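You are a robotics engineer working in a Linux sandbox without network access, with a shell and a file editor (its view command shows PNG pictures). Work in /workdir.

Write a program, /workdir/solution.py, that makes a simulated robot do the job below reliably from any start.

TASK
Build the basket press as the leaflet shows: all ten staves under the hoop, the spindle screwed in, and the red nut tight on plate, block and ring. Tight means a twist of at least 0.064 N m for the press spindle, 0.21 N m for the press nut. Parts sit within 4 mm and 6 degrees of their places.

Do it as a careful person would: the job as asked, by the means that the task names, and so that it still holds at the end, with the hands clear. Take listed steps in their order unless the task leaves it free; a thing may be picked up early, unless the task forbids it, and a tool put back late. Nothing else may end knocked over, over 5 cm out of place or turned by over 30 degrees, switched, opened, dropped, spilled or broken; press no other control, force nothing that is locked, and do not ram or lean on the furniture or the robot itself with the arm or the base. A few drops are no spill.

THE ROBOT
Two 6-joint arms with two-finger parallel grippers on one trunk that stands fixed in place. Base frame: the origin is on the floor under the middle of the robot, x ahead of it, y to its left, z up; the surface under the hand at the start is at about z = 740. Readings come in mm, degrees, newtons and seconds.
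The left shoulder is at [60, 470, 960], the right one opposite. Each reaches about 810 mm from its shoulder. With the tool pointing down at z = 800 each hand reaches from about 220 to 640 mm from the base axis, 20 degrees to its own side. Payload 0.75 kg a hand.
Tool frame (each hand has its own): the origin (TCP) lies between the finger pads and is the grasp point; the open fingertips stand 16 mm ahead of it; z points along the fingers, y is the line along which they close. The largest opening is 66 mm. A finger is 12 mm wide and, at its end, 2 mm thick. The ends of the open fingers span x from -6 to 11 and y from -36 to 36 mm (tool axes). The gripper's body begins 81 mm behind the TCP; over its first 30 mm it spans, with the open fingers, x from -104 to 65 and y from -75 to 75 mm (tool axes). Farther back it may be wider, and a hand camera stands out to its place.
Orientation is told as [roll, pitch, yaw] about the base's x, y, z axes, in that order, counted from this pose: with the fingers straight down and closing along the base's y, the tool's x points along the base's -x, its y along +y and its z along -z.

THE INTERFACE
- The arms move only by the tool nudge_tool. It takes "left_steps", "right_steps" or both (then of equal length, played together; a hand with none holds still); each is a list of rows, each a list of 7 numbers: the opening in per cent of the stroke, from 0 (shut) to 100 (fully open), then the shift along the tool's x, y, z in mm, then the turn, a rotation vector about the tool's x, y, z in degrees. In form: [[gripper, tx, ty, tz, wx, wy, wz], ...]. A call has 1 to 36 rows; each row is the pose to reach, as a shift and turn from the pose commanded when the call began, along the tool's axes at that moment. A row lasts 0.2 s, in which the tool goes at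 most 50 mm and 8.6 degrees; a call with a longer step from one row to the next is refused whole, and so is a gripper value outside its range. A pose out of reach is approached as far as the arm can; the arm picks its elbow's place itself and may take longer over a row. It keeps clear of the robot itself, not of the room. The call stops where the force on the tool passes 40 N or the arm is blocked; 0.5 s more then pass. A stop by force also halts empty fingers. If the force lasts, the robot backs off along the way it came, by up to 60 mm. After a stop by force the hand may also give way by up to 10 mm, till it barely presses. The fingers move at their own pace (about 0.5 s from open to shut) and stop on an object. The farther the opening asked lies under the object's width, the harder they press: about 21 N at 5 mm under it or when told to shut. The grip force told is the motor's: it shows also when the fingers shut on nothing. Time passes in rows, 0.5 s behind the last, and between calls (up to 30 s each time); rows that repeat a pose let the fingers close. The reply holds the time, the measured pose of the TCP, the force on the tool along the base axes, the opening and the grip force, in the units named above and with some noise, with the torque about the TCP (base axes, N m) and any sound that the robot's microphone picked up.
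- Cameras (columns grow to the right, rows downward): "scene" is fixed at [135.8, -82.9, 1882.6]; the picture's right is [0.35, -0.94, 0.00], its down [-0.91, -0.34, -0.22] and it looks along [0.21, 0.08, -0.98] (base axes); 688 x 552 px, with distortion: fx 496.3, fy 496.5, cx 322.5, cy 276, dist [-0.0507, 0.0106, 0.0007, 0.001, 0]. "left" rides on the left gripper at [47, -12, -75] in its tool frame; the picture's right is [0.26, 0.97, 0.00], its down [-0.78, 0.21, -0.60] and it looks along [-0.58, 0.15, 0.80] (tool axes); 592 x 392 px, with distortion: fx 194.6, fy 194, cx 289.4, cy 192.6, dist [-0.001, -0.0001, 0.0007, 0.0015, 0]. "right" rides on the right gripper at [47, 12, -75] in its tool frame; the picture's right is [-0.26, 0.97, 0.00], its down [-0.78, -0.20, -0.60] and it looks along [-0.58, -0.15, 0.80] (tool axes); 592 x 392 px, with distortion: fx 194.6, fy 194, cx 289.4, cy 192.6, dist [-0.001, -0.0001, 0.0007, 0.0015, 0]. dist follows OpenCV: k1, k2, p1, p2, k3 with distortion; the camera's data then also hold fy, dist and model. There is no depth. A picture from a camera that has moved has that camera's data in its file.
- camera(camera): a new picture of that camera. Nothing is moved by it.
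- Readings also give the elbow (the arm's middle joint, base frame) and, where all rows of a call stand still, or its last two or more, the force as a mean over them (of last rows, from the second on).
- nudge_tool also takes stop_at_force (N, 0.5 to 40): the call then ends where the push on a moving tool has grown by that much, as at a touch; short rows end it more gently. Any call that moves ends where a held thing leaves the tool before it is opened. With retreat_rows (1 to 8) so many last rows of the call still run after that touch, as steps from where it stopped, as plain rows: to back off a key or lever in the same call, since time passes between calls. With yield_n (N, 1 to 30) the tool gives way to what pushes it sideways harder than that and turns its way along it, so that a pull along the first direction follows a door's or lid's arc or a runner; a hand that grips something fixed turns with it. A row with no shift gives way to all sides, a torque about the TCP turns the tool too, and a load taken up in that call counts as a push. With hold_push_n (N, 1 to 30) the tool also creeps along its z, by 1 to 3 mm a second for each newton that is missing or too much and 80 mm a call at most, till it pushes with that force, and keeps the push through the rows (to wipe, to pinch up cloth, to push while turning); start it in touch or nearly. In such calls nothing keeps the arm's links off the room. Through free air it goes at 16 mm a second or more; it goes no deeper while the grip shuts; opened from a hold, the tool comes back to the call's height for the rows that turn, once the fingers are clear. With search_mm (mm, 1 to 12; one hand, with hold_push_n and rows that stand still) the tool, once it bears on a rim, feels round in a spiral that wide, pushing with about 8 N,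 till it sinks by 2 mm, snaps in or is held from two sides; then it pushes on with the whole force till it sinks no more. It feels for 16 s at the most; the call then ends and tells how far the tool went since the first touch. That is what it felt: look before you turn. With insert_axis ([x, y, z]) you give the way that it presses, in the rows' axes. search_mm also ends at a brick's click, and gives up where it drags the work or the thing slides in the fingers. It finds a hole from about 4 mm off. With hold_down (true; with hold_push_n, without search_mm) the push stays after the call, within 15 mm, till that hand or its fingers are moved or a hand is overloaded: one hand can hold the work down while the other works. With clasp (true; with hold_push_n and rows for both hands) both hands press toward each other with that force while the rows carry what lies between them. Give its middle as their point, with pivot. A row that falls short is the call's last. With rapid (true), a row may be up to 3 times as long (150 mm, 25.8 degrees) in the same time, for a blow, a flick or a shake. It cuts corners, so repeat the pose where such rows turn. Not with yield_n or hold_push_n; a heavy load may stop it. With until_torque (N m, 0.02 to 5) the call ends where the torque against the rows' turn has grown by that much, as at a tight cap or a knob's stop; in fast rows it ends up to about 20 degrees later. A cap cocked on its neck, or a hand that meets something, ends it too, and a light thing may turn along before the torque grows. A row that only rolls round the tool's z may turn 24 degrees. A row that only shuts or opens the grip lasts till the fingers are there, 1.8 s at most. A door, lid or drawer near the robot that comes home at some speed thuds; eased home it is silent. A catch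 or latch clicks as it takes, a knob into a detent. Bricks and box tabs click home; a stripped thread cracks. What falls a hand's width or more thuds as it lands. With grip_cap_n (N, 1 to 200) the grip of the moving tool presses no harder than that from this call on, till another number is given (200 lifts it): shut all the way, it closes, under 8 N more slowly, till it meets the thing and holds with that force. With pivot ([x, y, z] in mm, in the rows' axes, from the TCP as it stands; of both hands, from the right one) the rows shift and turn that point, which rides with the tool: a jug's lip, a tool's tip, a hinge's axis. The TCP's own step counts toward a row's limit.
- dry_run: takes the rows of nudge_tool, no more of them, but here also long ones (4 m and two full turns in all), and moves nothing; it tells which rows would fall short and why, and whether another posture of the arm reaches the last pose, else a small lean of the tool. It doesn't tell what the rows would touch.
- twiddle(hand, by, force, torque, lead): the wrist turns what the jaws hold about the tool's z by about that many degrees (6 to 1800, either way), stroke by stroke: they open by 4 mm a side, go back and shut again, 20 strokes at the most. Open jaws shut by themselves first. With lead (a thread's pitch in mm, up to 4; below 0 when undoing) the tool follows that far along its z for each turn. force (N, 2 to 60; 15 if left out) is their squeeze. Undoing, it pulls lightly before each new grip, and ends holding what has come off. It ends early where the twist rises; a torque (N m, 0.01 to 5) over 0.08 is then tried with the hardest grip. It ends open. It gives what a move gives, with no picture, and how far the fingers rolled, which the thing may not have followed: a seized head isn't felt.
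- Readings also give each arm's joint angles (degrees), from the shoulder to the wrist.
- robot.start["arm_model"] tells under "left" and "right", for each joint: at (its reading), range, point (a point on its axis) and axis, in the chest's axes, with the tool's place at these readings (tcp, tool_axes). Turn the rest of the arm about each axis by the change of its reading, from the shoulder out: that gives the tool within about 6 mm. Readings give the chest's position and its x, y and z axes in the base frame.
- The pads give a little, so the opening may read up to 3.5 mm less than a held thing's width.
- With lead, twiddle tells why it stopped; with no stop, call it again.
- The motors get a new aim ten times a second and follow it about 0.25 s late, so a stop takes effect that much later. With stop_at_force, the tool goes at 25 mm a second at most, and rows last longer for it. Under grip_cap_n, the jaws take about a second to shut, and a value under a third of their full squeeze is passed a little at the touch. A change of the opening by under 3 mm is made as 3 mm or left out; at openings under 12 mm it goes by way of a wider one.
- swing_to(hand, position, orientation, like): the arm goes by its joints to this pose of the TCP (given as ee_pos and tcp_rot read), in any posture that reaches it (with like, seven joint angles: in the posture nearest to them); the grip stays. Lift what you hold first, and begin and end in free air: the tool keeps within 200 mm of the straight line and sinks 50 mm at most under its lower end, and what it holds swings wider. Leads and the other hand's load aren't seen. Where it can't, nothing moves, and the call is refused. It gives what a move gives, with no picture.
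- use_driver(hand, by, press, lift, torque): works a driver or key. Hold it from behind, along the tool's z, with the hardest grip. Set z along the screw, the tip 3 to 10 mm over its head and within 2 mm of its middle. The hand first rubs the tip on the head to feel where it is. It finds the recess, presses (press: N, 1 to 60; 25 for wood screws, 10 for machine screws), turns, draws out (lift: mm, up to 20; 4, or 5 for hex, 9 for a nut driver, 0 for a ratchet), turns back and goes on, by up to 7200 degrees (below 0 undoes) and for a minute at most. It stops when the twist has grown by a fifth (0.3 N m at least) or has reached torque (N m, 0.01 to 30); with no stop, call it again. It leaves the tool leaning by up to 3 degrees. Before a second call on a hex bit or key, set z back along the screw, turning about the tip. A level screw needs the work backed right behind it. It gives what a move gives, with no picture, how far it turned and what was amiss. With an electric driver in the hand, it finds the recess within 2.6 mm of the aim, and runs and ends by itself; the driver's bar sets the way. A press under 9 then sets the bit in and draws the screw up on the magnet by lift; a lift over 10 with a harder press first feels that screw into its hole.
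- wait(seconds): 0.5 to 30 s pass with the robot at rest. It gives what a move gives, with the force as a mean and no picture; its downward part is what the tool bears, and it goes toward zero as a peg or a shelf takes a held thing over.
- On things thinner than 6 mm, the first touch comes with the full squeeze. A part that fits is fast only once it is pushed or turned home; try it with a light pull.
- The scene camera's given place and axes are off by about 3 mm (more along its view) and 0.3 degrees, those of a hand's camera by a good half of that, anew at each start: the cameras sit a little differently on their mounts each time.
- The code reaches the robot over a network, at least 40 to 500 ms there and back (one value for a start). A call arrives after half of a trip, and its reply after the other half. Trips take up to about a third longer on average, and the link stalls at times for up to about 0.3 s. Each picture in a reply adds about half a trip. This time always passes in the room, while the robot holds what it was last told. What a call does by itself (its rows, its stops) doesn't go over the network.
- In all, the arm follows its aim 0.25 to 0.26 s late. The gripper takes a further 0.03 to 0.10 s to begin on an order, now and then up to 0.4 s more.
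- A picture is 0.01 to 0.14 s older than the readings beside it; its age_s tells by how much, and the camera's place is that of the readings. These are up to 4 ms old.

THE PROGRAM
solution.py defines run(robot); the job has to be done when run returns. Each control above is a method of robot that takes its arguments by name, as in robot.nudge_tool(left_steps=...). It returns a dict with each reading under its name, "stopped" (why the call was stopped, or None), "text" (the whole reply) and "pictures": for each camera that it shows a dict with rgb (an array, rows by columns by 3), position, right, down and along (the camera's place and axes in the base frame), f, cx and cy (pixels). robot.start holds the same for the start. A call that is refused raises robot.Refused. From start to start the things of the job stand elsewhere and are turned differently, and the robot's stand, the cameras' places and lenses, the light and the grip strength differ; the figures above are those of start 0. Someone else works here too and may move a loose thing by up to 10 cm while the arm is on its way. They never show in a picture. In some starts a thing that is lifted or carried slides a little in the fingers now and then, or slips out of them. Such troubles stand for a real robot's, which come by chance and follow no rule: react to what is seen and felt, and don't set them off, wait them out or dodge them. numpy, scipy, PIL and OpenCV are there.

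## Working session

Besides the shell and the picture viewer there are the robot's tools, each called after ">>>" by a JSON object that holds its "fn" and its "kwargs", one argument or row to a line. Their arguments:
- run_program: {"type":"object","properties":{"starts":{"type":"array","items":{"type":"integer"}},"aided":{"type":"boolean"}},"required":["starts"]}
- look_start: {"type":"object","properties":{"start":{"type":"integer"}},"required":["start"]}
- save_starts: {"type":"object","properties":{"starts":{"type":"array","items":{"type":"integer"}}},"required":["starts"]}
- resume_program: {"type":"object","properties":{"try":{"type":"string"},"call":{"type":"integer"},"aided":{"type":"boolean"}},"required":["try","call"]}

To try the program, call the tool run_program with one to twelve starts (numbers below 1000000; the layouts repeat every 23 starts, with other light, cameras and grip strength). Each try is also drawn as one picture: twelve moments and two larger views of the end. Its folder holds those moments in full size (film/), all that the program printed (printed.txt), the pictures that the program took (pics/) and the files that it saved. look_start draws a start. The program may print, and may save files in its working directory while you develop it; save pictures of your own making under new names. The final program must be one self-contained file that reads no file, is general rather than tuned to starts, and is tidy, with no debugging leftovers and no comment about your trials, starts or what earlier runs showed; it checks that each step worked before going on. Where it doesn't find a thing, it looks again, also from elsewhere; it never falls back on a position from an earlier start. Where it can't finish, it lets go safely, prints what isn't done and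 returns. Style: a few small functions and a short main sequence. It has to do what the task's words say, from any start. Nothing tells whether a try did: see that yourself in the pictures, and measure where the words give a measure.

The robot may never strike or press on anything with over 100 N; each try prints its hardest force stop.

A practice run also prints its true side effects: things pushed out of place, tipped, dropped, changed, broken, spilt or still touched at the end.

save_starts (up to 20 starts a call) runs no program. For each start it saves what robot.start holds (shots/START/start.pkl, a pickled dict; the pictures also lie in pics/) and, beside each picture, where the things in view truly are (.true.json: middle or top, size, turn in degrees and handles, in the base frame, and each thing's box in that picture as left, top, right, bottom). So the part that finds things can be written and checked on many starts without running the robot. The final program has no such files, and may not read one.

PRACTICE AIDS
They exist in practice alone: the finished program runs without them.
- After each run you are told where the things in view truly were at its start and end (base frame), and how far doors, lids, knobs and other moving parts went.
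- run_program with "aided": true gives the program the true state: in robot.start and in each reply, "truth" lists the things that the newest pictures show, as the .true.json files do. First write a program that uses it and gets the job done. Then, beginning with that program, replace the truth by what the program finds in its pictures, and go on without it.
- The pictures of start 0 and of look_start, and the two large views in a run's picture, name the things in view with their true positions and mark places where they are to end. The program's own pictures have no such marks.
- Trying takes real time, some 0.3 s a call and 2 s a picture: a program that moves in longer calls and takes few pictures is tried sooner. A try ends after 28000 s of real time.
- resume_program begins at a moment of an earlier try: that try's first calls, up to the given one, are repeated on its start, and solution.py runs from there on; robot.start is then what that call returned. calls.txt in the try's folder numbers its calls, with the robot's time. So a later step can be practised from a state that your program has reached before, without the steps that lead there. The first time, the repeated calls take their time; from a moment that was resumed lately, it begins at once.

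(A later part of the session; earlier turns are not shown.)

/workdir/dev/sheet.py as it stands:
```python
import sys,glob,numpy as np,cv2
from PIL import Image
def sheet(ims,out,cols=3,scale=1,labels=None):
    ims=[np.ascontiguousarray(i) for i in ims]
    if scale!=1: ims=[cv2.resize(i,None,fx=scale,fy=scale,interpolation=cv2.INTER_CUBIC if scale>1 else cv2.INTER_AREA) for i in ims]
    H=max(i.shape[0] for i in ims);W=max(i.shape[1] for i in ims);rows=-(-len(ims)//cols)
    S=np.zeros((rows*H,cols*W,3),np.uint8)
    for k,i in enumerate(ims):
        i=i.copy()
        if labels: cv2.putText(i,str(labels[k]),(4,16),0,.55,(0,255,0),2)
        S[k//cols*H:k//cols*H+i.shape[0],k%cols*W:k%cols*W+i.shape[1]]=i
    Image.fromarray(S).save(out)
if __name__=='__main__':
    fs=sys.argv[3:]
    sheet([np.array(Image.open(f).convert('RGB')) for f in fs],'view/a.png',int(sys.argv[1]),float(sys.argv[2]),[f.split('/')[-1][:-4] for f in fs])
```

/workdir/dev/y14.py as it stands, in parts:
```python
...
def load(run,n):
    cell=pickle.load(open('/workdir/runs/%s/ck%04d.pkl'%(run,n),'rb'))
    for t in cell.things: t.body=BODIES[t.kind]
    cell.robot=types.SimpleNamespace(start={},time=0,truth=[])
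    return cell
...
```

View /workdir/runs/068_start183/film.png

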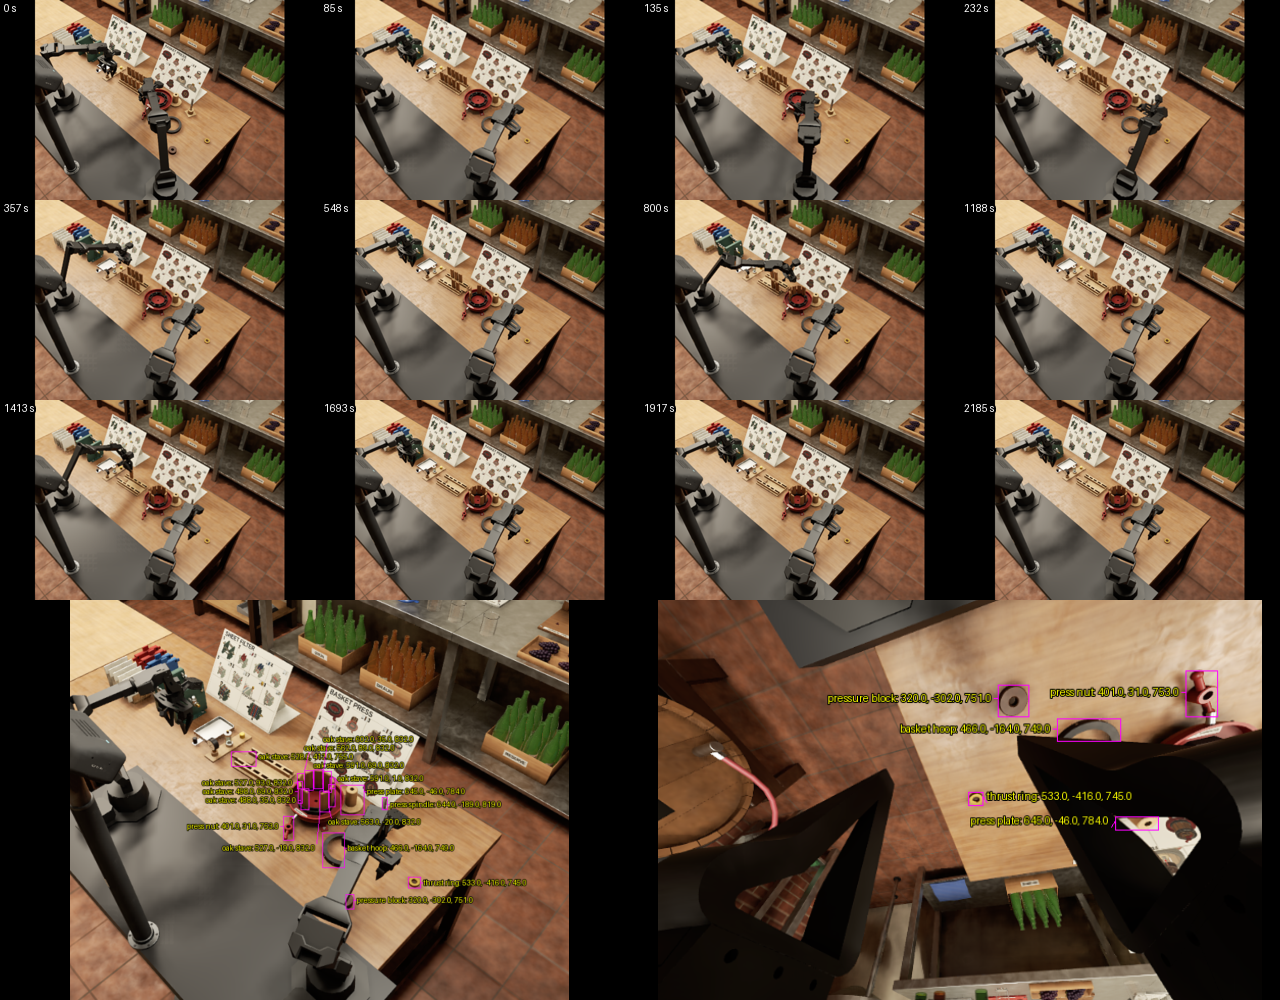

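View /workdir/runs/068_start187/film.png

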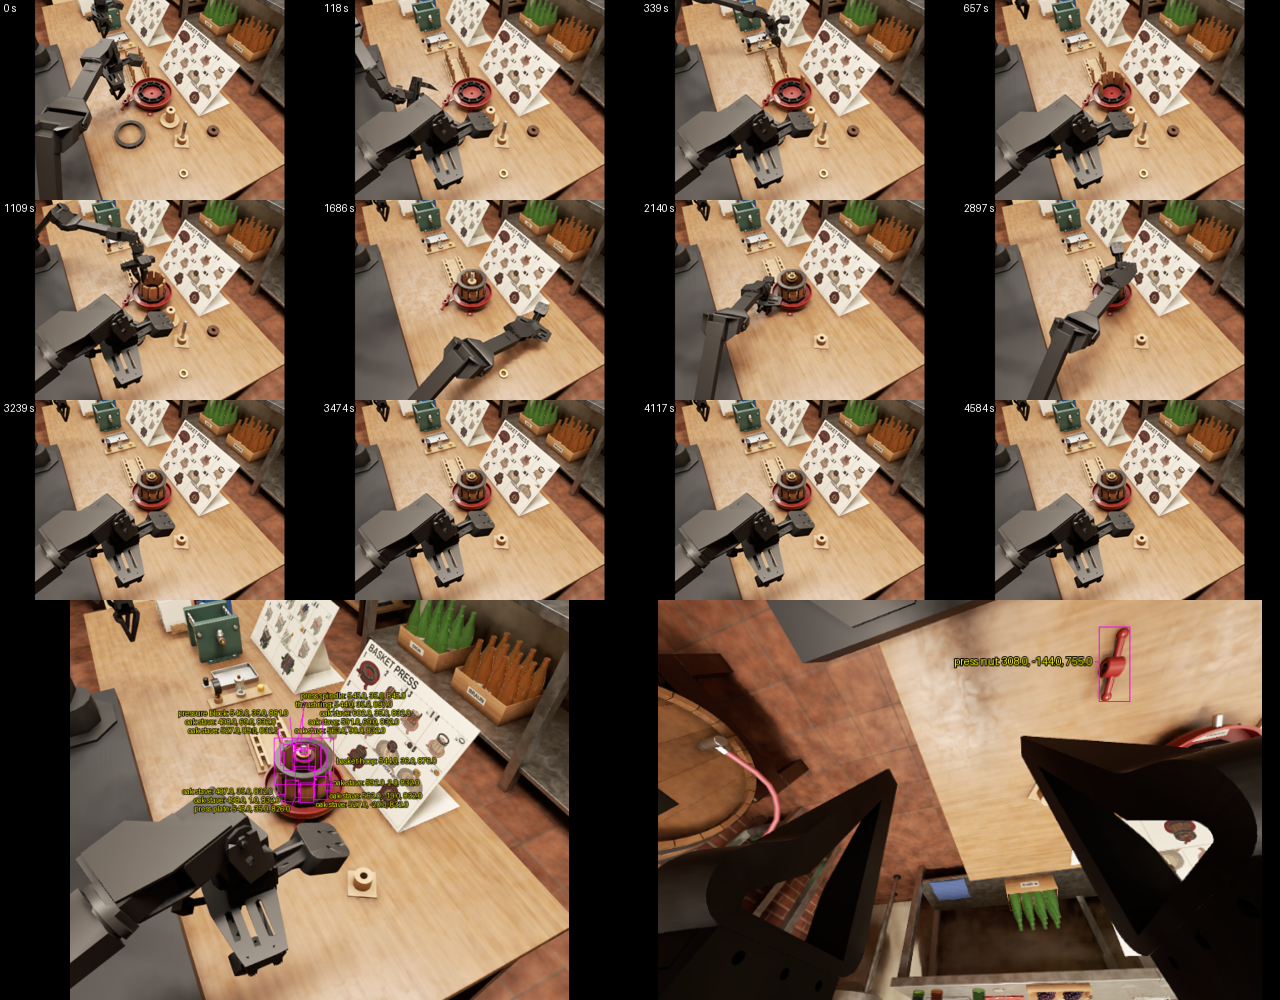

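View /workdir/runs/068_start188/film.png

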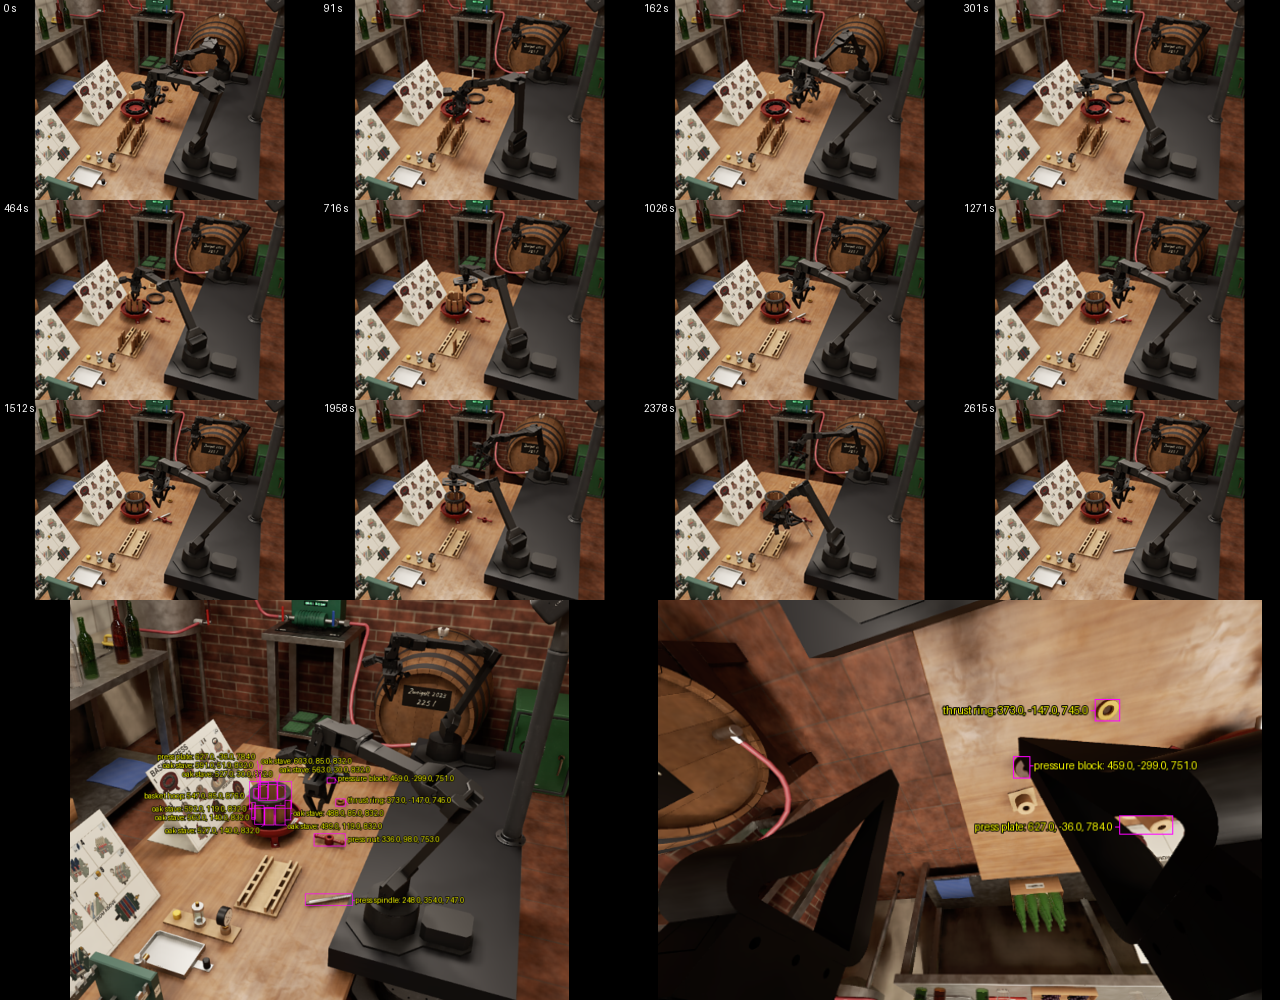

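```bash
cd /workdir && export OMP_NUM_THREADS=1 && ls -ld --time-style=full-iso runs/068_start*/printed.txt | awk '{print $7,$9}' | cut -c1-8,19- ; cat > dev/z1.py <<'E'
"z1.py RUN x y z size calls...: crops round a point"
import sys,json,glob,os,numpy as np,cv2
from PIL import Image
sys.path.insert(0,'/workdir/dev')
from sheet import sheet
run=sys.argv[1];P=np.array(list(map(float,sys.argv[2:5])));size=float(sys.argv[5]);lo,hi=int(sys.argv[6]),int(sys.argv[7]);step=int(sys.argv[8]) if len(sys.argv)>8 else 1
ims=[];lab=[]
for f in sorted(glob.glob(f'/workdir/runs/{run}/pics/*.png'),key=lambda f:int(os.path.basename(f).split('_')[0])):
    n=int(os.path.basename(f).split('_')[0])
    if not lo<=n<=hi or not os.path.exists(f[:-3]+'json'): continue
    j=json.load(open(f[:-3]+'json'))
    d=P-j['position'];z=d@j['along']
    if z<20: continue
    u,v=j['f']*(d@j['right'])/z+j['cx'],j['f']*(d@j['down'])/z+j['cy'];r=int(size/2*j['f']/z)
    im=np.array(Image.open(f).convert('RGB'))
    if not(0<u<im.shape[1] and 0<v<im.shape[0]): continue
    im=cv2.copyMakeBorder(im,400,400,400,400,0);r=min(r,390)
    c=im[int(v)+400-r:int(v)+400+r,int(u)+400-r:int(u)+400+r]
    ims.append(cv2.resize(((c/255.)**.8*255).astype(np.uint8),(300,300),interpolation=cv2.INTER_CUBIC));lab.append(os.path.basename(f)[:-4])
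ims,lab=ims[::step],lab[::step]
print(len(ims));sheet(ims[:20],os.environ.get('OUT','/workdir/view/a.png'),5,labels=lab[:20])
E
ls runs/068_start183/pics | sort -n | tail -4; OUT=view/a.png python3 dev/z1.py 068_start183 528 413 755 200 720 800; cat src/g_shove.py; sed -n 1,20p src/f_survey.py; sed -n '/^def survey/,$p' src/f_survey.py
```

```text
04:55:24 runs/068_start180/printed.txt
04:57:33 runs/068_start181/printed.txt
05:18:23 runs/068_start182/printed.txt
05:13:02 runs/068_start183/printed.txt
04:56:19 runs/068_start184/printed.txt
04:55:21 runs/068_start185/printed.txt
04:56:46 runs/068_start186/printed.txt
05:43:21 runs/068_start187/printed.txt
05:19:01 runs/068_start188/printed.txt
05:13:17 runs/068_start189/printed.txt
04:54:51 runs/068_start190/printed.txt
05:02:27 runs/068_start191/printed.txt
806_left.json
806_left.png
808_left.json
808_left.png
38
# ---------------------------------------------------------------- pushing a fallen part into the open

RUN_UP = 16.                      # how far behind the part the fingertips are set down


def shoves(cell, thing):
    """Pushes that bring a lying part nearer and into the open: their gain, starting point and shift."""
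    solids = [(t.body, inv(t.pose())) for t in cell.standing() if t is not thing]
    solids += [(body, inv(T)) for body, T in [STAND, *cell.fences]]
    cloud, axis = tf(thing.pose(), thing.body.cloud), tf(thing.pose(), np.linspace(0, thing.body.high * UP, 4))
    middle, along = np.r_[thing.middle()[:2], cloud[:, 2].min() + 3.5], heading(thing.pose()[:, 2])

    def room(points, limit):
        return min(body.distance(tf(back, points), limit) for body, back in solids)

    def worth(points):
        reach = min(norm((points.mean(0) - shoulder)[:2]) for shoulder in SHOULDER.values())
        return np.mean([room(point[None], 100) for point in points]) - .4 * max(reach - 400, 0)

    floor = min(room(cloud + 2 * UP, 2) - 2.5, -1)
    for side, skew in product(evenly(4), radians(range(-25, 26, 5))):
        normal, way = rot(2, along + side)[:, 0], rot(2, along + side + skew)[:, 0]
        behind = ((middle - cloud) @ normal).max()
        start = middle - behind * normal + min(behind, 14) * (normal - way) - RUN_UP * way
        for length in range(10, 181, 10):
            if room(cloud + length * way + 2 * UP, 2) < floor:
                break
            if length % 30 == 0:
                yield worth(axis + length * way) - worth(axis) - length * abs(skew) / 8, start, (length + RUN_UP) * way


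def plan_shove(cell, thing):
    """The arm, and the tool poses through which its shut fingers push the part; None if that is of no use."""
    spaces = [[Space(cell, arm, other_at_rest(cell, arm), without) for without in ([], [thing])] for arm in cell.arms]
    attitudes = sorted(product(range(-40, 41, 20), range(0, 51, 10), range(-90, 91, 30)), key=norm)
    for gain, start, by in sorted((s for s in shoves(cell, thing) if s[0] > 5), key=lambda s: -s[0]):
        for (turn, tilt, roll), (before, during) in product(attitudes, spaces):
            arm = before.arm
            R = leaning(heading(start + by / 2 - SHOULDER[arm.side]) + radians(turn), radians(tilt), radians(roll))
            tool = pose(R, start - R @ (np.mean(PAD), 0, TIP) + abs(R[2, 0]) * np.ptp(PAD) / 2 * UP)
            poses = [shifted(tool, step) for step in line_points(0 * by, by, 15)]
            if max(strain(ik(arm.side, T)) for T in (tool, poses[-1])) < 20 and all(
                    (q := arm.link.solve(T)) is not None and (before if T is poses[0] else during).gap(q, 0, 2) > 1.5
                    for T in poses) and before.way_out(tool, 0, 45) is not None:
                return arm, poses


def shove(cell, thing, seat):
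    """Pushes a lying part to a better place, and finds it there. Returns whether there was a way to."""
    plan = None if thing.parent or thing.lost_at is not None or thing.upright() else plan_shove(cell, thing)
    if plan:
        (arm, poses), cell.work = plan, Work(thing, seat)
        by = poses[-1][:3, 3] - poses[0][:3, 3]
        say('shove', arm.side, thing.middle(), poses[0][:3, 3], poses[0][:3, 2], by, now(cell))  #dbg
        reach_for(cell, arm, thing, inv(thing.pose()) @ poses[0], 0)
        offset = arm.link.pose()[:3, 3] - poses[0][:3, 3]
        arm.trace([shifted(T, offset - 2 * UP) for T in poses[1:]])
        say('  shoved', arm.link.pose()[:3, 3] - poses[-1][:3, 3], arm.force)  #dbg
        T = shifted(thing.pose(), by - RUN_UP / 2 * unit(by))
        thing.put(T, np.multiply(ON_TABLE, 2), None, pose(p=tf(T, thing.body.middle)))
        recover(cell)
    return bool(plan)
# ---------------------------------------------------------------- finding things

MESH = 2.                         # mm per cell of the maps
BENCH = (130, 898), (-700, 596)
YAWS = {'base': range(-18, 18, 6), 'leaflet': range(-8, 9, 2), 'rack': range(0, 180, 3), 'nut': range(0, 180, 8),
        'holder': range(0, 90, 10)}
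STATIONS = [[(350, 360, -5, -8), (450, 360, 22, -8), (450, 100, 22, -8), (350, 100, -5, -8)],     # x, y, tilt, azimuth
            [(300, 230, -15, -8), (540, 420, 45, 0), (540, 220, 45, -8), (480, 40, 38, -25)]]
PROPPED = (6, 6, 6, 8, 8, 4)      # how far off a first find may be if the thing rests on another
UNSEEN = Body(box((200, 900), (-700, 900), (TABLE, 915))), np.eye(4)
NEXT_DOOR = 440.                  # how far to the left of the base the next workplace begins
NEXT_WORKPLACE = Body(box((150, 900), (NEXT_DOOR, 1200), (TABLE, 860)), box((150, 900), (700, 1200), (TABLE, 960)))


def plan_edges(parts):
    """The level edges that show from above, by height: places and doubled directions, as complex numbers."""
    eye, out = np.array([0, 0, 1e5]), {}
    solids = [(solid, T) for body, T in parts for solid in body.solids]
    lines = [tf(T, line) for solid, T in solids for line in solid.edges(tf(inv(T), eye))]
    for a, b in (pair for line in lines for pair in pairwise(line) if abs(pair[0][2] - pair[1][2]) < .1):
def survey(cell, things):
    """Finds these things, wherever they stand. Till then the arms keep above all that may be on the table."""
    views = []
    cell.fences.append(UNSEEN)
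    try:
        for stations in STATIONS:
            views += scan(cell, stations)
            things = [thing for thing in things if not find(cell, thing, views)]
            if not things:
                return
    finally:
        cell.fences.pop()
    raise Trouble('not found: ' + ', '.join(thing.kind for thing in things))


def calibrate(cell, arm):
    """Looks at the base from those postures in which the hand's place is least sure."""
    postures = list(viewpoints(Space(cell, arm), cell.the('base').pose()[:3, 3], [330], (0, 60, -60, 120, -120)))
    for _ in range(4):
        say('  doubt', np.percentile([arm.link.doubt(q) for q in postures], [0, 50, 100]), len(postures))  #dbg
        postures.sort(key=lambda q: arm.link.doubt(q) * cell.rng.uniform(.95, 1))
        travel(cell, arm, postures.pop())
        before = arm.link.pose()  #dbg
        refit([cell.view(arm)], cell.landmarks(), [arm.link])
        say('  calibrated', np.degrees(arm.q), err(arm.link.pose(), before))  #dbg
    park(cell, arm)


def find_parts(cell):
    survey(cell, [thing for thing in cell.things if thing.parent is None])
    base = cell.the('base')
    cell.fences = [(NEXT_WORKPLACE, flat(0, base.pose()[1, 3], 0)), (leaflet_body(900), cell.the('leaflet').pose())]
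    for arm in cell.arms:
        calibrate(cell, arm)
```

View /workdir/view/a.png

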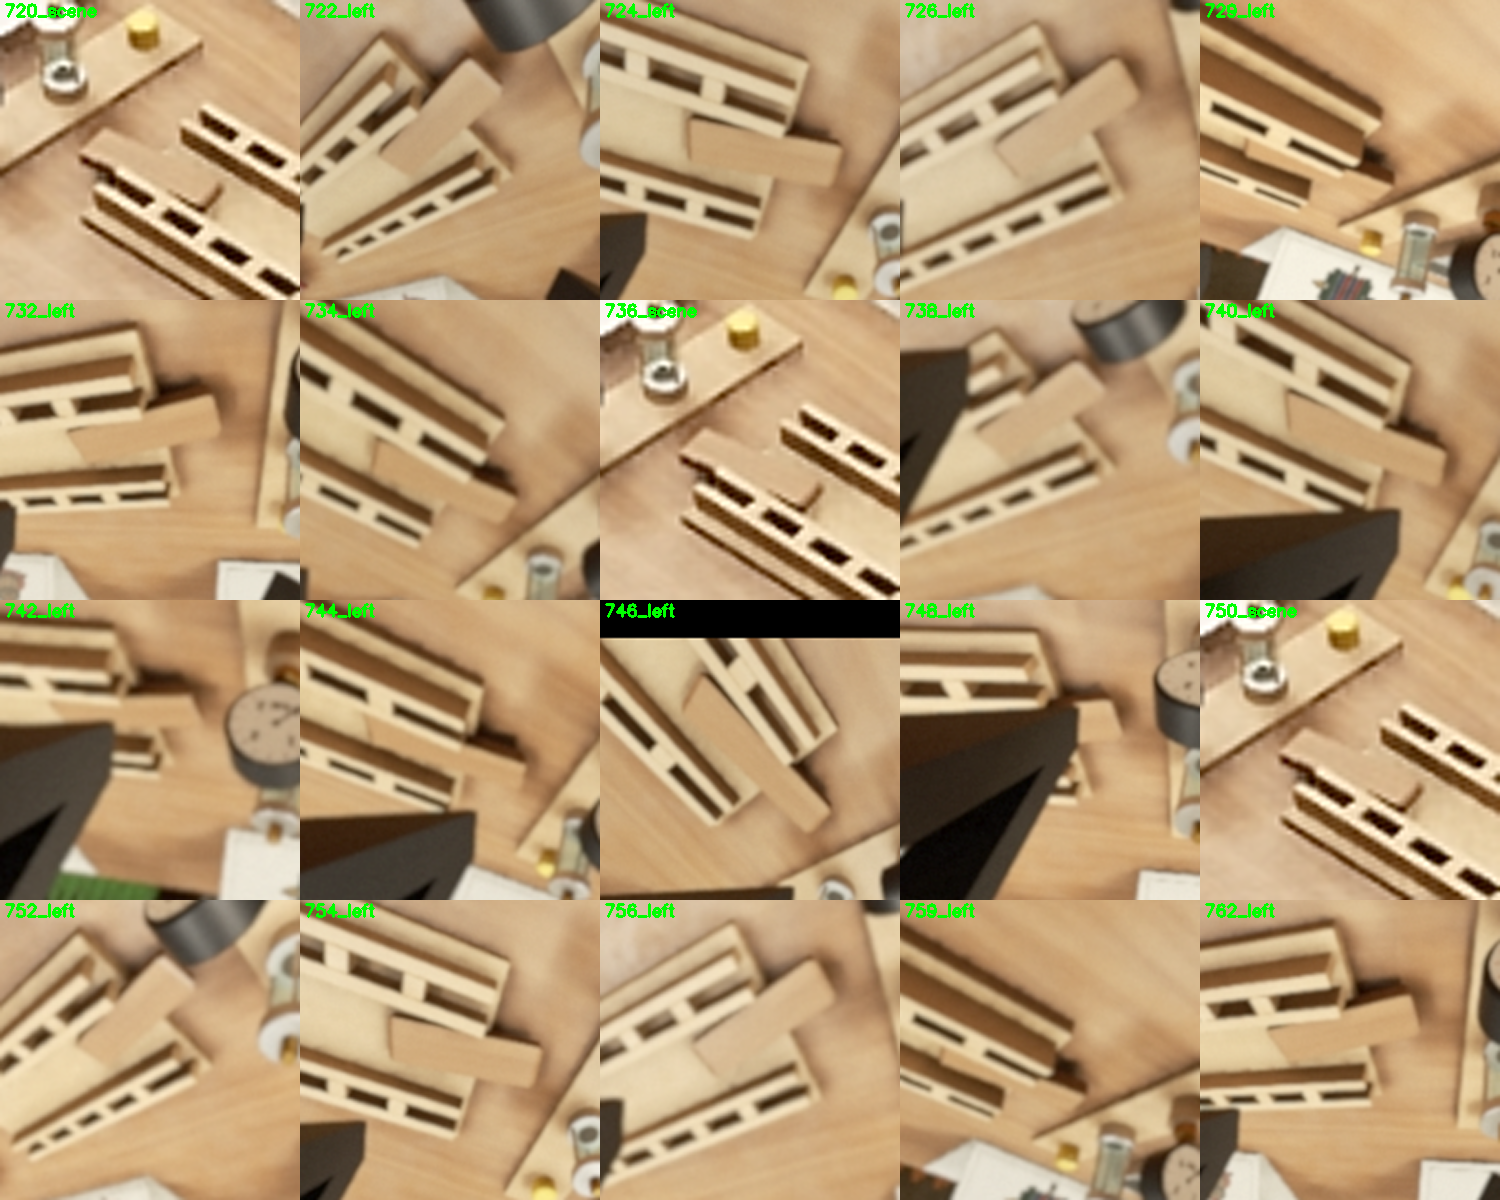

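```bash
cd /workdir && cat src/e_plan.py; sed -n 25,80p src/b_models.py
```

```text
# ---------------------------------------------------------------- free space

ROOMY = 18.                       # the least gap kept while swinging
REST = {side: ik(side, pose(leaning(0, 0), (270, y, 1090))) for side, y in (('left', 400), ('right', -400))}


def other_at_rest(cell, arm):
    return [REST[cell.other(arm).side]]


def joint_path(stops):
    """Even steps through these joint readings, none of which takes the hand much over 30 mm."""
    reached = np.cumsum([0, *norm(np.diff(stops, axis=0) * [650, 650, 500, 260, 300, 230], axis=1) + 1e-6])
    at = np.linspace(0, reached[-1], int(reached[-1] / 30) + 2)[1:]
    return np.array([np.interp(at, reached, angles) for angles in np.transpose(stops)]).T


class Space:
    """What one arm has to keep clear of: things, fences, and the other arm as it stands or in the postures given."""

    def __init__(self, cell, arm, postures=None, without=(), loaded=True):
        self.arm, other = arm, cell.other(arm)
        solids = [(t.body, t.pose(), 0) for t in cell.things if t is not arm.held and t not in without]
        solids += [(b, T, 0) for b, T in [STAND, *cell.fences]]
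        pads = 4 if other.held else 12, 12, 12, 12        # the part in the other hand shows where its fingers are
        for q in [other.q] if postures is None else postures:
            bodies = arm_bodies(other.side, q, other.opening or other.width, other.link.pose(q))
            solids += [(*body, pad) for body, pad in zip(bodies, pads)]
        self.solids = [(b, inv(T), tf(T, b.cloud), pad) for b, T, pad in solids]
        self.centres = np.array([tf(T, b.middle) for b, T, _ in solids])
        self.radii = np.array([b.radius + pad for b, _, pad in solids])
        self.load = [(arm.held.body, arm.held.local())] if arm.held and loaded else []

    def gap(self, q, opening, gap=ROOMY):
        """The least gap at these joint readings, up to the one given."""
        tool = self.arm.link.pose(q)
        for body, T in arm_bodies(self.arm.side, q, opening, tool) + [(b, tool @ T) for b, T in self.load]:
            cloud, back = tf(T, body.cloud), inv(T)
            gap = min(gap, cloud[:, 2].min() - TABLE)
            for i in np.flatnonzero(norm(self.centres - tf(T, body.middle), axis=1) < self.radii + body.radius + gap):
                other, to_other, points, pad = self.solids[i]
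                limit = gap + pad
                gap = min(other.distance(tf(to_other, cloud), limit), body.distance(tf(back, points), limit)) - pad
        return gap

    def way_out(self, T, opening, shortest=36):
        """The straight shift that takes the hand from T into the open with most room to spare, or None."""
        q = self.arm.link.solve(T)
        if q is None:
            return None
        floor, home = min(self.gap(q, opening) - .7, 4), heading(SHOULDER[self.arm.side] - T[:3, 3])
        ways = [UP, -T[:3, 2]] + [rot(2, home + radians(a)) @ rot(1, radians(t)) @ UP
                                  for t, a in product((25, 55, 80), (0, 50, -50, 100, -100, 180))]
        best, least = None, np.inf
        for k, way in enumerate(ways):
            cost = 60. * (k > 1)
            for length in (6, 12, 24, 36, 50, 65, 80, 100, 120, 145):
                q = self.arm.link.solve(shifted(T, length * way))
                gap = -np.inf if q is None else self.gap(q, opening)
                cost += (ROOMY - gap) ** 2 + 10
                if gap < floor or cost > least:
                    break
                total = cost + 20 * (ROOMY - gap) ** 2
                if gap > 9 and length >= shortest and total < least:
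                    best, least = length * way, total
        return best

    def crowding(self, path, floor, limit):
        """What a path costs for its length and for gaps that don't grow from floor at its ends up to 40 mm."""
        cost = len(path) / 4
        for i, q in enumerate(path):
            need = min(floor + 4 * min(i, len(path) - 1 - i), 40)
            gap = self.gap(q, self.arm.width, need)
            cost += (need - gap) ** 2 / max(gap, 1)
            if gap < min(floor, 4) or cost > limit:
                return np.inf
        return cost

    def righted(self, q):
        """The readings with the wrist turned so that the load hangs upright, as far as the wrist allows."""
        T = self.arm.link.pose(q) @ pose(p=(0, 0, -HAND_LENGTH))
        axis = np.cross((T @ self.load[0][1])[:3, 2], UP)
        for share in (1, .7, .4):
            R = Rotation.from_rotvec(share * axis).as_matrix() @ T[:3, :3]
            level = self.arm.link.solve(pose(R, T[:3, 3] + HAND_LENGTH * R[:, 2]))
            if level is not None and abs(level - q).max() < 1.2:
                return level
        return q

    def swing(self, a, b):
        """Joint readings that lead through free air from a to b, or None. An upright load is kept so."""
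        upright = self.load and all((self.arm.link.pose(q) @ self.load[0][1])[2, 2] > .95 for q in (a, b))
        floor = min(self.gap(q, self.arm.width) for q in (a, b)) - 1.5
        raised, rest = np.array([0, -1., 0, 0, 0, 0]), REST[self.arm.side]
        best, least = None, np.inf
        for via, (i, j) in product(([], [rest]), sorted(product((0, .15, .35), repeat=2), key=sum)):
            path = joint_path([a, a + i * raised, *via, b + j * raised, b])
            if upright:
                path = joint_path([a, *map(self.righted, path[2:-2:3]), b])
            cost = self.crowding(path, floor, least)
            best, least = (path, cost) if cost < least else (best, least)
            if least < len(path) / 4 + 2:
                break
        return best

    def lead_out(self, q):
        """Joint readings that go straight on from q, far out into the open."""
        T = self.arm.link.pose(q)
        out = self.way_out(T, self.arm.width, 80)
        stops = [] if out is None else [self.arm.link.solve(shifted(T, share * out)) for share in (.5, 1)]
        return [q] + [stop for stop in stops if stop is not None]

    def route(self, a, b):
        """As swing, but with straight stretches at both ends if there is no other way."""
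        if (path := self.swing(a, b)) is not None:
            return path
        first, last = self.lead_out(a), self.lead_out(b)
        path = self.swing(first[-1], last[-1])
        return None if path is None else joint_path([*first, *path, *last[::-1]])


# ---------------------------------------------------------------- grips

# The slants are leans and turns of the hand that a lying part follows as the fingers close on it.
Grip = namedtuple('Grip', 'tool width spread cost slants', defaults=[[(0, 0)]])


def pinch(azimuth, tilt, low, level, y=0.):
    """Tool pose whose finger ends reach down to low and lie squarely on the part's axis at the height level."""
    slope, rise, R = np.tan(abs(tilt)) + 1e-6, level - low, leaning(azimuth, tilt)
    behind, ahead = min(rise * slope, 14), np.clip(min(rise / slope, 14 / cos(tilt) - rise * slope), 0, 14)
    forward = np.copysign(1, tilt) * np.array([cos(azimuth), sin(azimuth), 0])
    return pose(R, (0, y, low) - forward * (ahead - behind) / 2 - R @ (PAD[int(tilt >= 0)], 0, TIP))


def family(width, spread, low, level, cost=0., azimuth=0, y=0., tilts=range(-60, 81, 10)):
    """Grips that differ in tilt; a positive tilt keeps the camera under the fingers, where it sees the part."""
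    return [Grip(pinch(radians(azimuth), radians(t), low, level, y), width, spread,
                 cost + ((t - 20) / 25) ** 2 + 2 * (t < 0)) for t in tilts]


def lying(width, spread, thickness, places, roll=0, leans=(0,), yaws=(0,)):
    """Grips from above on a long part that lies on its side, at these places along it."""
    low, slants = max(thickness - 20, 3), radians(list(product(leans, yaws)))
    return [Grip(flat(0, 0, z, radians(roll)) @ pose(rot(1, -pi / 2), (thickness / 2, 0, 0))
                 @ pinch(azimuth, radians(lean) * -cos(azimuth), low, (low + thickness) / 2), width, spread,
                 k + azimuth + ((lean - 20) / 15) ** 2, slants)
            for (k, z), azimuth, lean in product(enumerate(places), (0, pi), range(0, 51, 10))]


def overturned(kind):
    """The pose of a part that stands on its head."""
    return pose(rot(0, pi), BODIES[kind].high * UP)


def from_below(kind, x, grips):
    """These grips, at x off the axis of a part that stands on its head."""
    return [grip._replace(tool=overturned(kind) @ flat(x, 0, 0) @ grip.tool) for grip in grips]


GRIPS = {
    'stave': [g for low, level, cost in ((78, 89, 0), (86, 93, 1), (90, 95, 3))
              for g in family(10, 20, low, level, cost) + family(28, 36, low, level, cost + 1, 90)]
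    + [g for azimuth in (72, 108) for g in family(29.5, 38, 82, 90, 20, azimuth, tilts=range(40, 81, 10))],
    'hoop': [g for y in (60.3, -60.3) for g in family(16, 26, 3, 15, y=y)],
    'spindle': family(13.4, 30, 118, 132, tilts=range(0, 81, 10)),
    'plate': family(41.6, 56, 62, 75) + family(41.6, 56, 73, 81, 1),
    'block': family(52, OPEN, 5, 13),
    'ring': family(36, 50, 3, 7),
    'nut': [g for a in range(-40, 41, 20) for g in family(30, 44, 5, 14, (a / 40) ** 2, a, tilts=range(-20, 71, 10))],
}
PASSING_GRIPS = family(13.4, 30, 58, 68, -6, tilts=(70, 80))      # these leave the spindle's top to the other hand
FALLEN_GRIPS = {
    'stave': lying(10, 24, 28, (88, 72, 55), leans=(0, -15, 15, -28, 28), yaws=(0, -20, 20))
    + [g for spread in (42, 35) for g in lying(28, spread, 10, (88, 72, 55), 90, yaws=(0, -20, 20))],
    'spindle': lying(13.4, 30, 13.4, (128, 100, 63)),
}
OVERTURNED_GRIPS = {
    'hoop': from_below('hoop', 66.3, [g for a in (90, -90) for g in family(5, 16, 7, 13, 0, a, tilts=(0, 15, 30))]),
    'nut': from_below('nut', -28, family(10, 24, 4, 8.5, tilts=(-10, 0, 10))),
}


def evenly(count):
    """Angles round the circle, each at no cost."""
    return {2 * pi * i / count: 0 for i in range(count)}


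def symmetries(kind):
    """The turns after which a part looks as before."""
    turns = [flat(0, 0, 0, angle) for angle in evenly(2 if kind in ('stave', 'nut') else 24)]
    return turns + [T @ pose(rot(0, pi), (0, 0, 100)) for T in turns if kind == 'stave']


# ---------------------------------------------------------------- choosing hand and grip

class Seat(namedtuple('Seat', 'parent local angles mouth drops sweep back', defaults=[0, 0])):
    """A place for a part, at local on parent or on the table, that takes it at any of the angles (at their cost).

    The part meets it from the height mouth on, may be let go at one of the heights drops,
    and, if it is to be screwed, is turned back by the angle back and then on to sweep beyond where it began.
    """

    def pose(self, height=0., angle=0.):
        return (self.parent.pose() if self.parent else np.eye(4)) @ self.local @ flat(0, 0, height, angle)

    def height(self, thing):
        return (inv(self.pose()) @ thing.pose())[2, 3]

    def under(self, thing):
        """Whether the thing is down on this seat."""
        return norm((inv(self.pose()) @ thing.pose())[:3, 3] * (.6, .6, 1)) < 4.5 and thing.upright()


class Offer(Seat):
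    """A place in the air where one hand holds a part out for the other."""


End = namedtuple('End', 'cost choice poses')
Plan = namedtuple('Plan', 'cost arm grip take give')
CLEAR_RAY = rot(1, radians(-13)) @ UP      # where a hand camera looks past its fingers
HOVER = 14.                       # how high over the mouth a part arrives


def strain(q):
    """How awkward a posture is: elbow or wrist nearly straight, a joint near its stop, or the forearm twisted."""
    if q is None or (q < JOINT_LOW).any() or (q > JOINT_HIGH).any():
        return np.inf
    near = np.maximum(radians(20) - np.minimum(q - JOINT_LOW, JOINT_HIGH - q), 0)
    return (near ** 3).sum() / radians(8) ** 3 + (q[3] / radians(70)) ** 2


def cramp(gap):
    return np.inf if gap < 1.2 else (max(0, 7 - gap) / 2) ** 2


def takes(things, grip):
    for thing in things:
        T = thing.pose()
        for turn, (lean, yaw) in product(symmetries(thing.kind), grip.slants[:1 if abs(T[2, 2]) > .5 else None]):
            pads = T @ turn @ grip.tool @ PADS
            tool = pose(rot(2, yaw) @ pads[:3, :3] @ rot(0, lean), pads[:3, 3]) @ inv(PADS)
            if tool[2, 2] < .1:
                lifted = shifted(tool, (thing.depth + 8) * UP)
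                yield End(25 * abs(lean) + 35 * abs(yaw), (thing, inv(T) @ tool), [tool, lifted])


def gives(seat, grip):
    T = seat.pose()
    for (angle, cost), drop in product(seat.angles.items(), seat.drops):
        swept = [(drop, angle + turn) for turn in np.linspace(seat.back, -seat.sweep, 5) if seat.sweep]
        poses = [T @ flat(0, 0, *stage) @ grip.tool for stage in [(drop, angle), (seat.mouth + HOVER, angle), *swept]]
        yield End(cost + (drop - seat.drops[0]) / 5, (angle, drop), poses)


def rated(arm, ends):
    """The ends within reach, with their strain added, the easiest first."""
    bias = inv(arm.link.pose(REST[arm.side])) @ fk(arm.side, REST[arm.side])
    ends = [e._replace(cost=e.cost + max(strain(ik(arm.side, T @ bias)) for T in e.poses)) for e in ends]
    return sorted((e for e in ends if e.cost < np.inf), key=lambda e: e.cost)


def roomiest(space, grip, ends, limit):
    """Of rated ends the best once the gaps count too; its cost is infinite if none stays under limit."""
    best = End(np.inf, None, [])
    for end in ends:
        if end.cost >= min(limit, best.cost):
            break
        postures = [space.arm.link.solve(T) for T in end.poses]
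        if all(q is not None for q in postures):
            cost = end.cost + cramp(min(space.gap(q, grip.spread) for q in postures))
            if cost < min(limit, best.cost) and space.way_out(end.poses[0], grip.spread) is not None:
                best = end._replace(cost=cost)
    return best


def choose(cell, things, seat, grips, arms):
    """The best plan to take one of the things and put it on the seat. Either may be left out."""
    free, options = [End(0, None, [])], []
    for arm, grip in product(arms, grips):
        giving = rated(arm, gives(seat, grip)) if seat else free
        taking = giving and (rated(arm, takes(things, grip)) if things else free)
        if taking:
            options.append(Plan(grip.cost + taking[0].cost + giving[0].cost, arm, grip, taking, giving))
    best, spaces = Plan(60., None, None, None, None), {}
    for arm in arms:
        parked = other_at_rest(cell, arm)
        spaces[arm] = (Space(cell, arm, None if cell.other(arm).held else parked, loaded=False),
                       Space(cell, arm, parked, things, loaded=False))
    for bound, arm, grip, taking, giving in sorted(options, key=lambda plan: plan.cost):
        if bound >= best.cost:
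            break
        room = best.cost - grip.cost
        give = roomiest(spaces[arm][1], grip, giving, room - taking[0].cost) if seat else free[0]
        take = roomiest(spaces[arm][0], grip, taking, room - give.cost) if things else free[0]
        if take.cost + give.cost < room:
            best = Plan(grip.cost + take.cost + give.cost, arm, grip, take, give)
    return best


def viewpoints(space, target, distances, rolls=(0,)):
    """Easy postures in the open from which the arm's camera looks at the target."""
    arm = space.arm
    for turn, tilt, distance, roll in product(range(-45, 46, 15), (15, 35, 55, 70), distances, rolls):
        R = leaning(heading(target - SHOULDER[arm.side]) + radians(turn), radians(tilt), radians(roll))
        q = arm.link.solve(pose(R, target - R @ (distance * CLEAR_RAY + arm.mount[:3, 3])))
        if strain(q) < 6 and space.gap(q, OPEN, 30) > 29:
            yield q


def vantage(cell, arm, things, postures=None):
    """The posture in which the arm's camera sees most edges of the things, or None."""
    view = cell.view(arm, cell.robot.start['pictures'][arm.side])

    def seen(q):
        view.stances[arm.link] = q, OPEN
        return sum(np.sqrt(len(view.visible(thing, view.eye(), view.occluders())[0])) for thing in things)

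    return max(viewpoints(Space(cell, arm, postures), things[0].middle(), (200, 260, 340, 450)), key=seen, default=None)
def rack_body():
    dividers = [[(x + d, y - 5.8, 28), (x + d, y + 5.8, 28)]
                for x, d, y in product((-63, -21, 21, 63), (-6, 6), (-40, 40))]
    return Body(Hull(list(product((-112, 112), (-65, 65), (0, 9))), dividers), box((-112, 112), (-65, 65), (0, 10), 0),
                *[box((-107.5, 107.5), (y - 4.1, y + 4.1), (10, 28), 0) for y in (-50, -30, 30, 50)])


def stave_body():
    loops = [outline((-14 + d, 14 - d), (-5 + d, 5 - d), z) for d, z in ((2.3, 0), (.15, 2.8), (.15, 97.2), (2.3, 100))]
    uprights = [np.array([low[0], high[0]]) for low, high in zip(loops[1], loops[2])]
    return Body(Hull(np.vstack(sum(loops, [])), sum(loops, uprights)))


def nut_body():
    across = pose(rot(1, pi / 2), (0, 0, 17.5))
    wings = [Tube(5, a, b, rims=[], T=across) for a, b in ((-40, -15), (15, 40))]
    balls = [Tube(7.3, a, b, rims=[], sides=False, T=across) for a, b in ((-53, -39), (39, 53))]
    return Body(Tube(15, 0, 26, 7, rims=[(14.7, .3), (15, 24.5), (13.6, 26), (7, 26)]), *wings, *balls)


def leaflet_body(left=208):
    face = np.array([(0, left, 0), (0, -208, 0), (145, -208, 265), (145, left, 265)])
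    return Body(Hull(np.r_[face, face * (0, 1, 0) + (200, 0, 0)], [face[[i - 1, i]] for i in range(4)]))


BODIES = {
    'base': base_body(),
    'leaflet': leaflet_body(),
    'rack': rack_body(),
    'stave': stave_body(),
    'hoop': Body(Tube(68.2, 0, 19, 64.5, rims=[(68.1, 1), (68.1, 19)]),
                 Tube(68.2, 15, 19, 52.4, rims=[(52.4, 19)], sides=False)),
    'holder': Body(box((-31.5, 31.5), (-31.5, 31.5), (0, 6), 0),
                   Tube(19.5, 6, 40, 8.5, rims=[(19.5, 6), (19.5, 40), (8.5, 40)])),
    'spindle': Body(Tube(4, 0, 9, rims=[(4, 0)]), Tube(6.85, 9, 72, rims=[(6.85, 9)]), Tube(6.6, 72, 142, rims=[]),
                    Tube(5, 142, 146, rims=[(4.5, 146)], sides=False)),
    'plate': Body(Tube(46, 0, 12, 7.5, rims=[(46, 0), (46, 12)]),
                  Tube(20.8, 12, 88, 7.5, rims=[(20.8, 12), (20.8, 86), (18.8, 88), (7.3, 88)])),
    'block': Body(Tube(26, 0, 22, 7.6, rims=[(25.6, .3), (25.4, 21.6), (8.3, 21.6)])),
    'ring': Body(Tube(18, 0, 10, 7.8, rims=[(17.8, .2), (17.6, 9.8), (9.8, 10), (7.8, 1)])),
    'nut': nut_body(),
}

# ---------------------------------------------------------------- the robot's shape

PAD, TIP = (-4, 10), 16           # the ends of the fingers along the tool's x and z
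PADS = pose(p=(3, 0, 8))          # the middle of the patch that holds a part
FINGER = np.array([*product(PAD, (0, 2.5), [TIP + .5]), (21, 2, -38), (21, 19, -38),
                   *product((-23, 24), (2, 26), [-57])])
PALM = Body(box((-28, 28), (-78, 78), (-102, -69)), box((-109, -25), (-27, 27), (-135, -77)),
            box((25, 69), (-34, 34), (-108, -68)), box((-32, 32), (-40, 40), (-225, -100)))
FOREARM = Body(box((-32, 32), (-36, 36), (-20, 300)))
UPPER_ARM = Body(box((-35, 75), (-45, 45), (0, 330)))
STAND = Body(box((0, 178), (-600, 600), (TABLE, 838))), np.eye(4)
```

```bash
cd /workdir && export OMP_NUM_THREADS=1 && cat > dev/z2.py <<'E'
"z2.py RUN lo hi step [cam]: whole pictures"
import sys,json,glob,os,numpy as np,cv2
from PIL import Image
sys.path.insert(0,'/workdir/dev')
from sheet import sheet
run=sys.argv[1];lo,hi,step=map(int,sys.argv[2:5]);cam=sys.argv[5] if len(sys.argv)>5 else ''
fs=[f for f in sorted(glob.glob(f'/workdir/runs/{run}/pics/*{cam}.png'),key=lambda f:int(os.path.basename(f).split('_')[0])) if lo<=int(os.path.basename(f).split('_')[0])<=hi and 'scene' not in f][::step][:30]
sheet([cv2.resize(((np.array(Image.open(f).convert('RGB'))/255.)**.8*255).astype(np.uint8),(330,218),interpolation=cv2.INTER_AREA) for f in fs],os.environ.get('OUT','/workdir/view/a.png'),5,labels=[os.path.basename(f)[:-4] for f in fs]);print(len(fs))
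E
awk '$2>900 && NR%25==0 {printf "%s:%s ",$1,$2}' runs/068_start188/calls.txt; ls runs/068_start188/pics/*.png | wc -l;  ls runs/068_start188/pics | sort -n | tail -1; python3 - <<'E'
import json,glob,os
j=json.load(open(sorted(glob.glob('/workdir/runs/068_start188/pics/*.json'))[50]));print(j.keys())
E
OUT=view/a.png python3 dev/z2.py 068_start188 760 1100 4; OUT=view/b.png python3 dev/z1.py 068_start187 400 50 755 300 1100 1500 9
```

```text
450:903.7 475:942.4 500:991.3 525:1075.0 550:1205.1 575:1304.4 600:1420.6 625:1526.5 650:1631.5 675:1731.8 700:1769.7 725:1823.1 750:1883.2 775:1919.3 800:1953.3 825:1991.3 850:2026.0 875:2059.4 900:2089.3 925:2137.2 950:2256.5 975:2341.2 1000:2411.5 1025:2517.9 283
1105_left.png
dict_keys(['position', 'right', 'down', 'along', 'f', 'cx', 'cy', 'fy', 'dist', 'model', 'age_s'])
20
6
```

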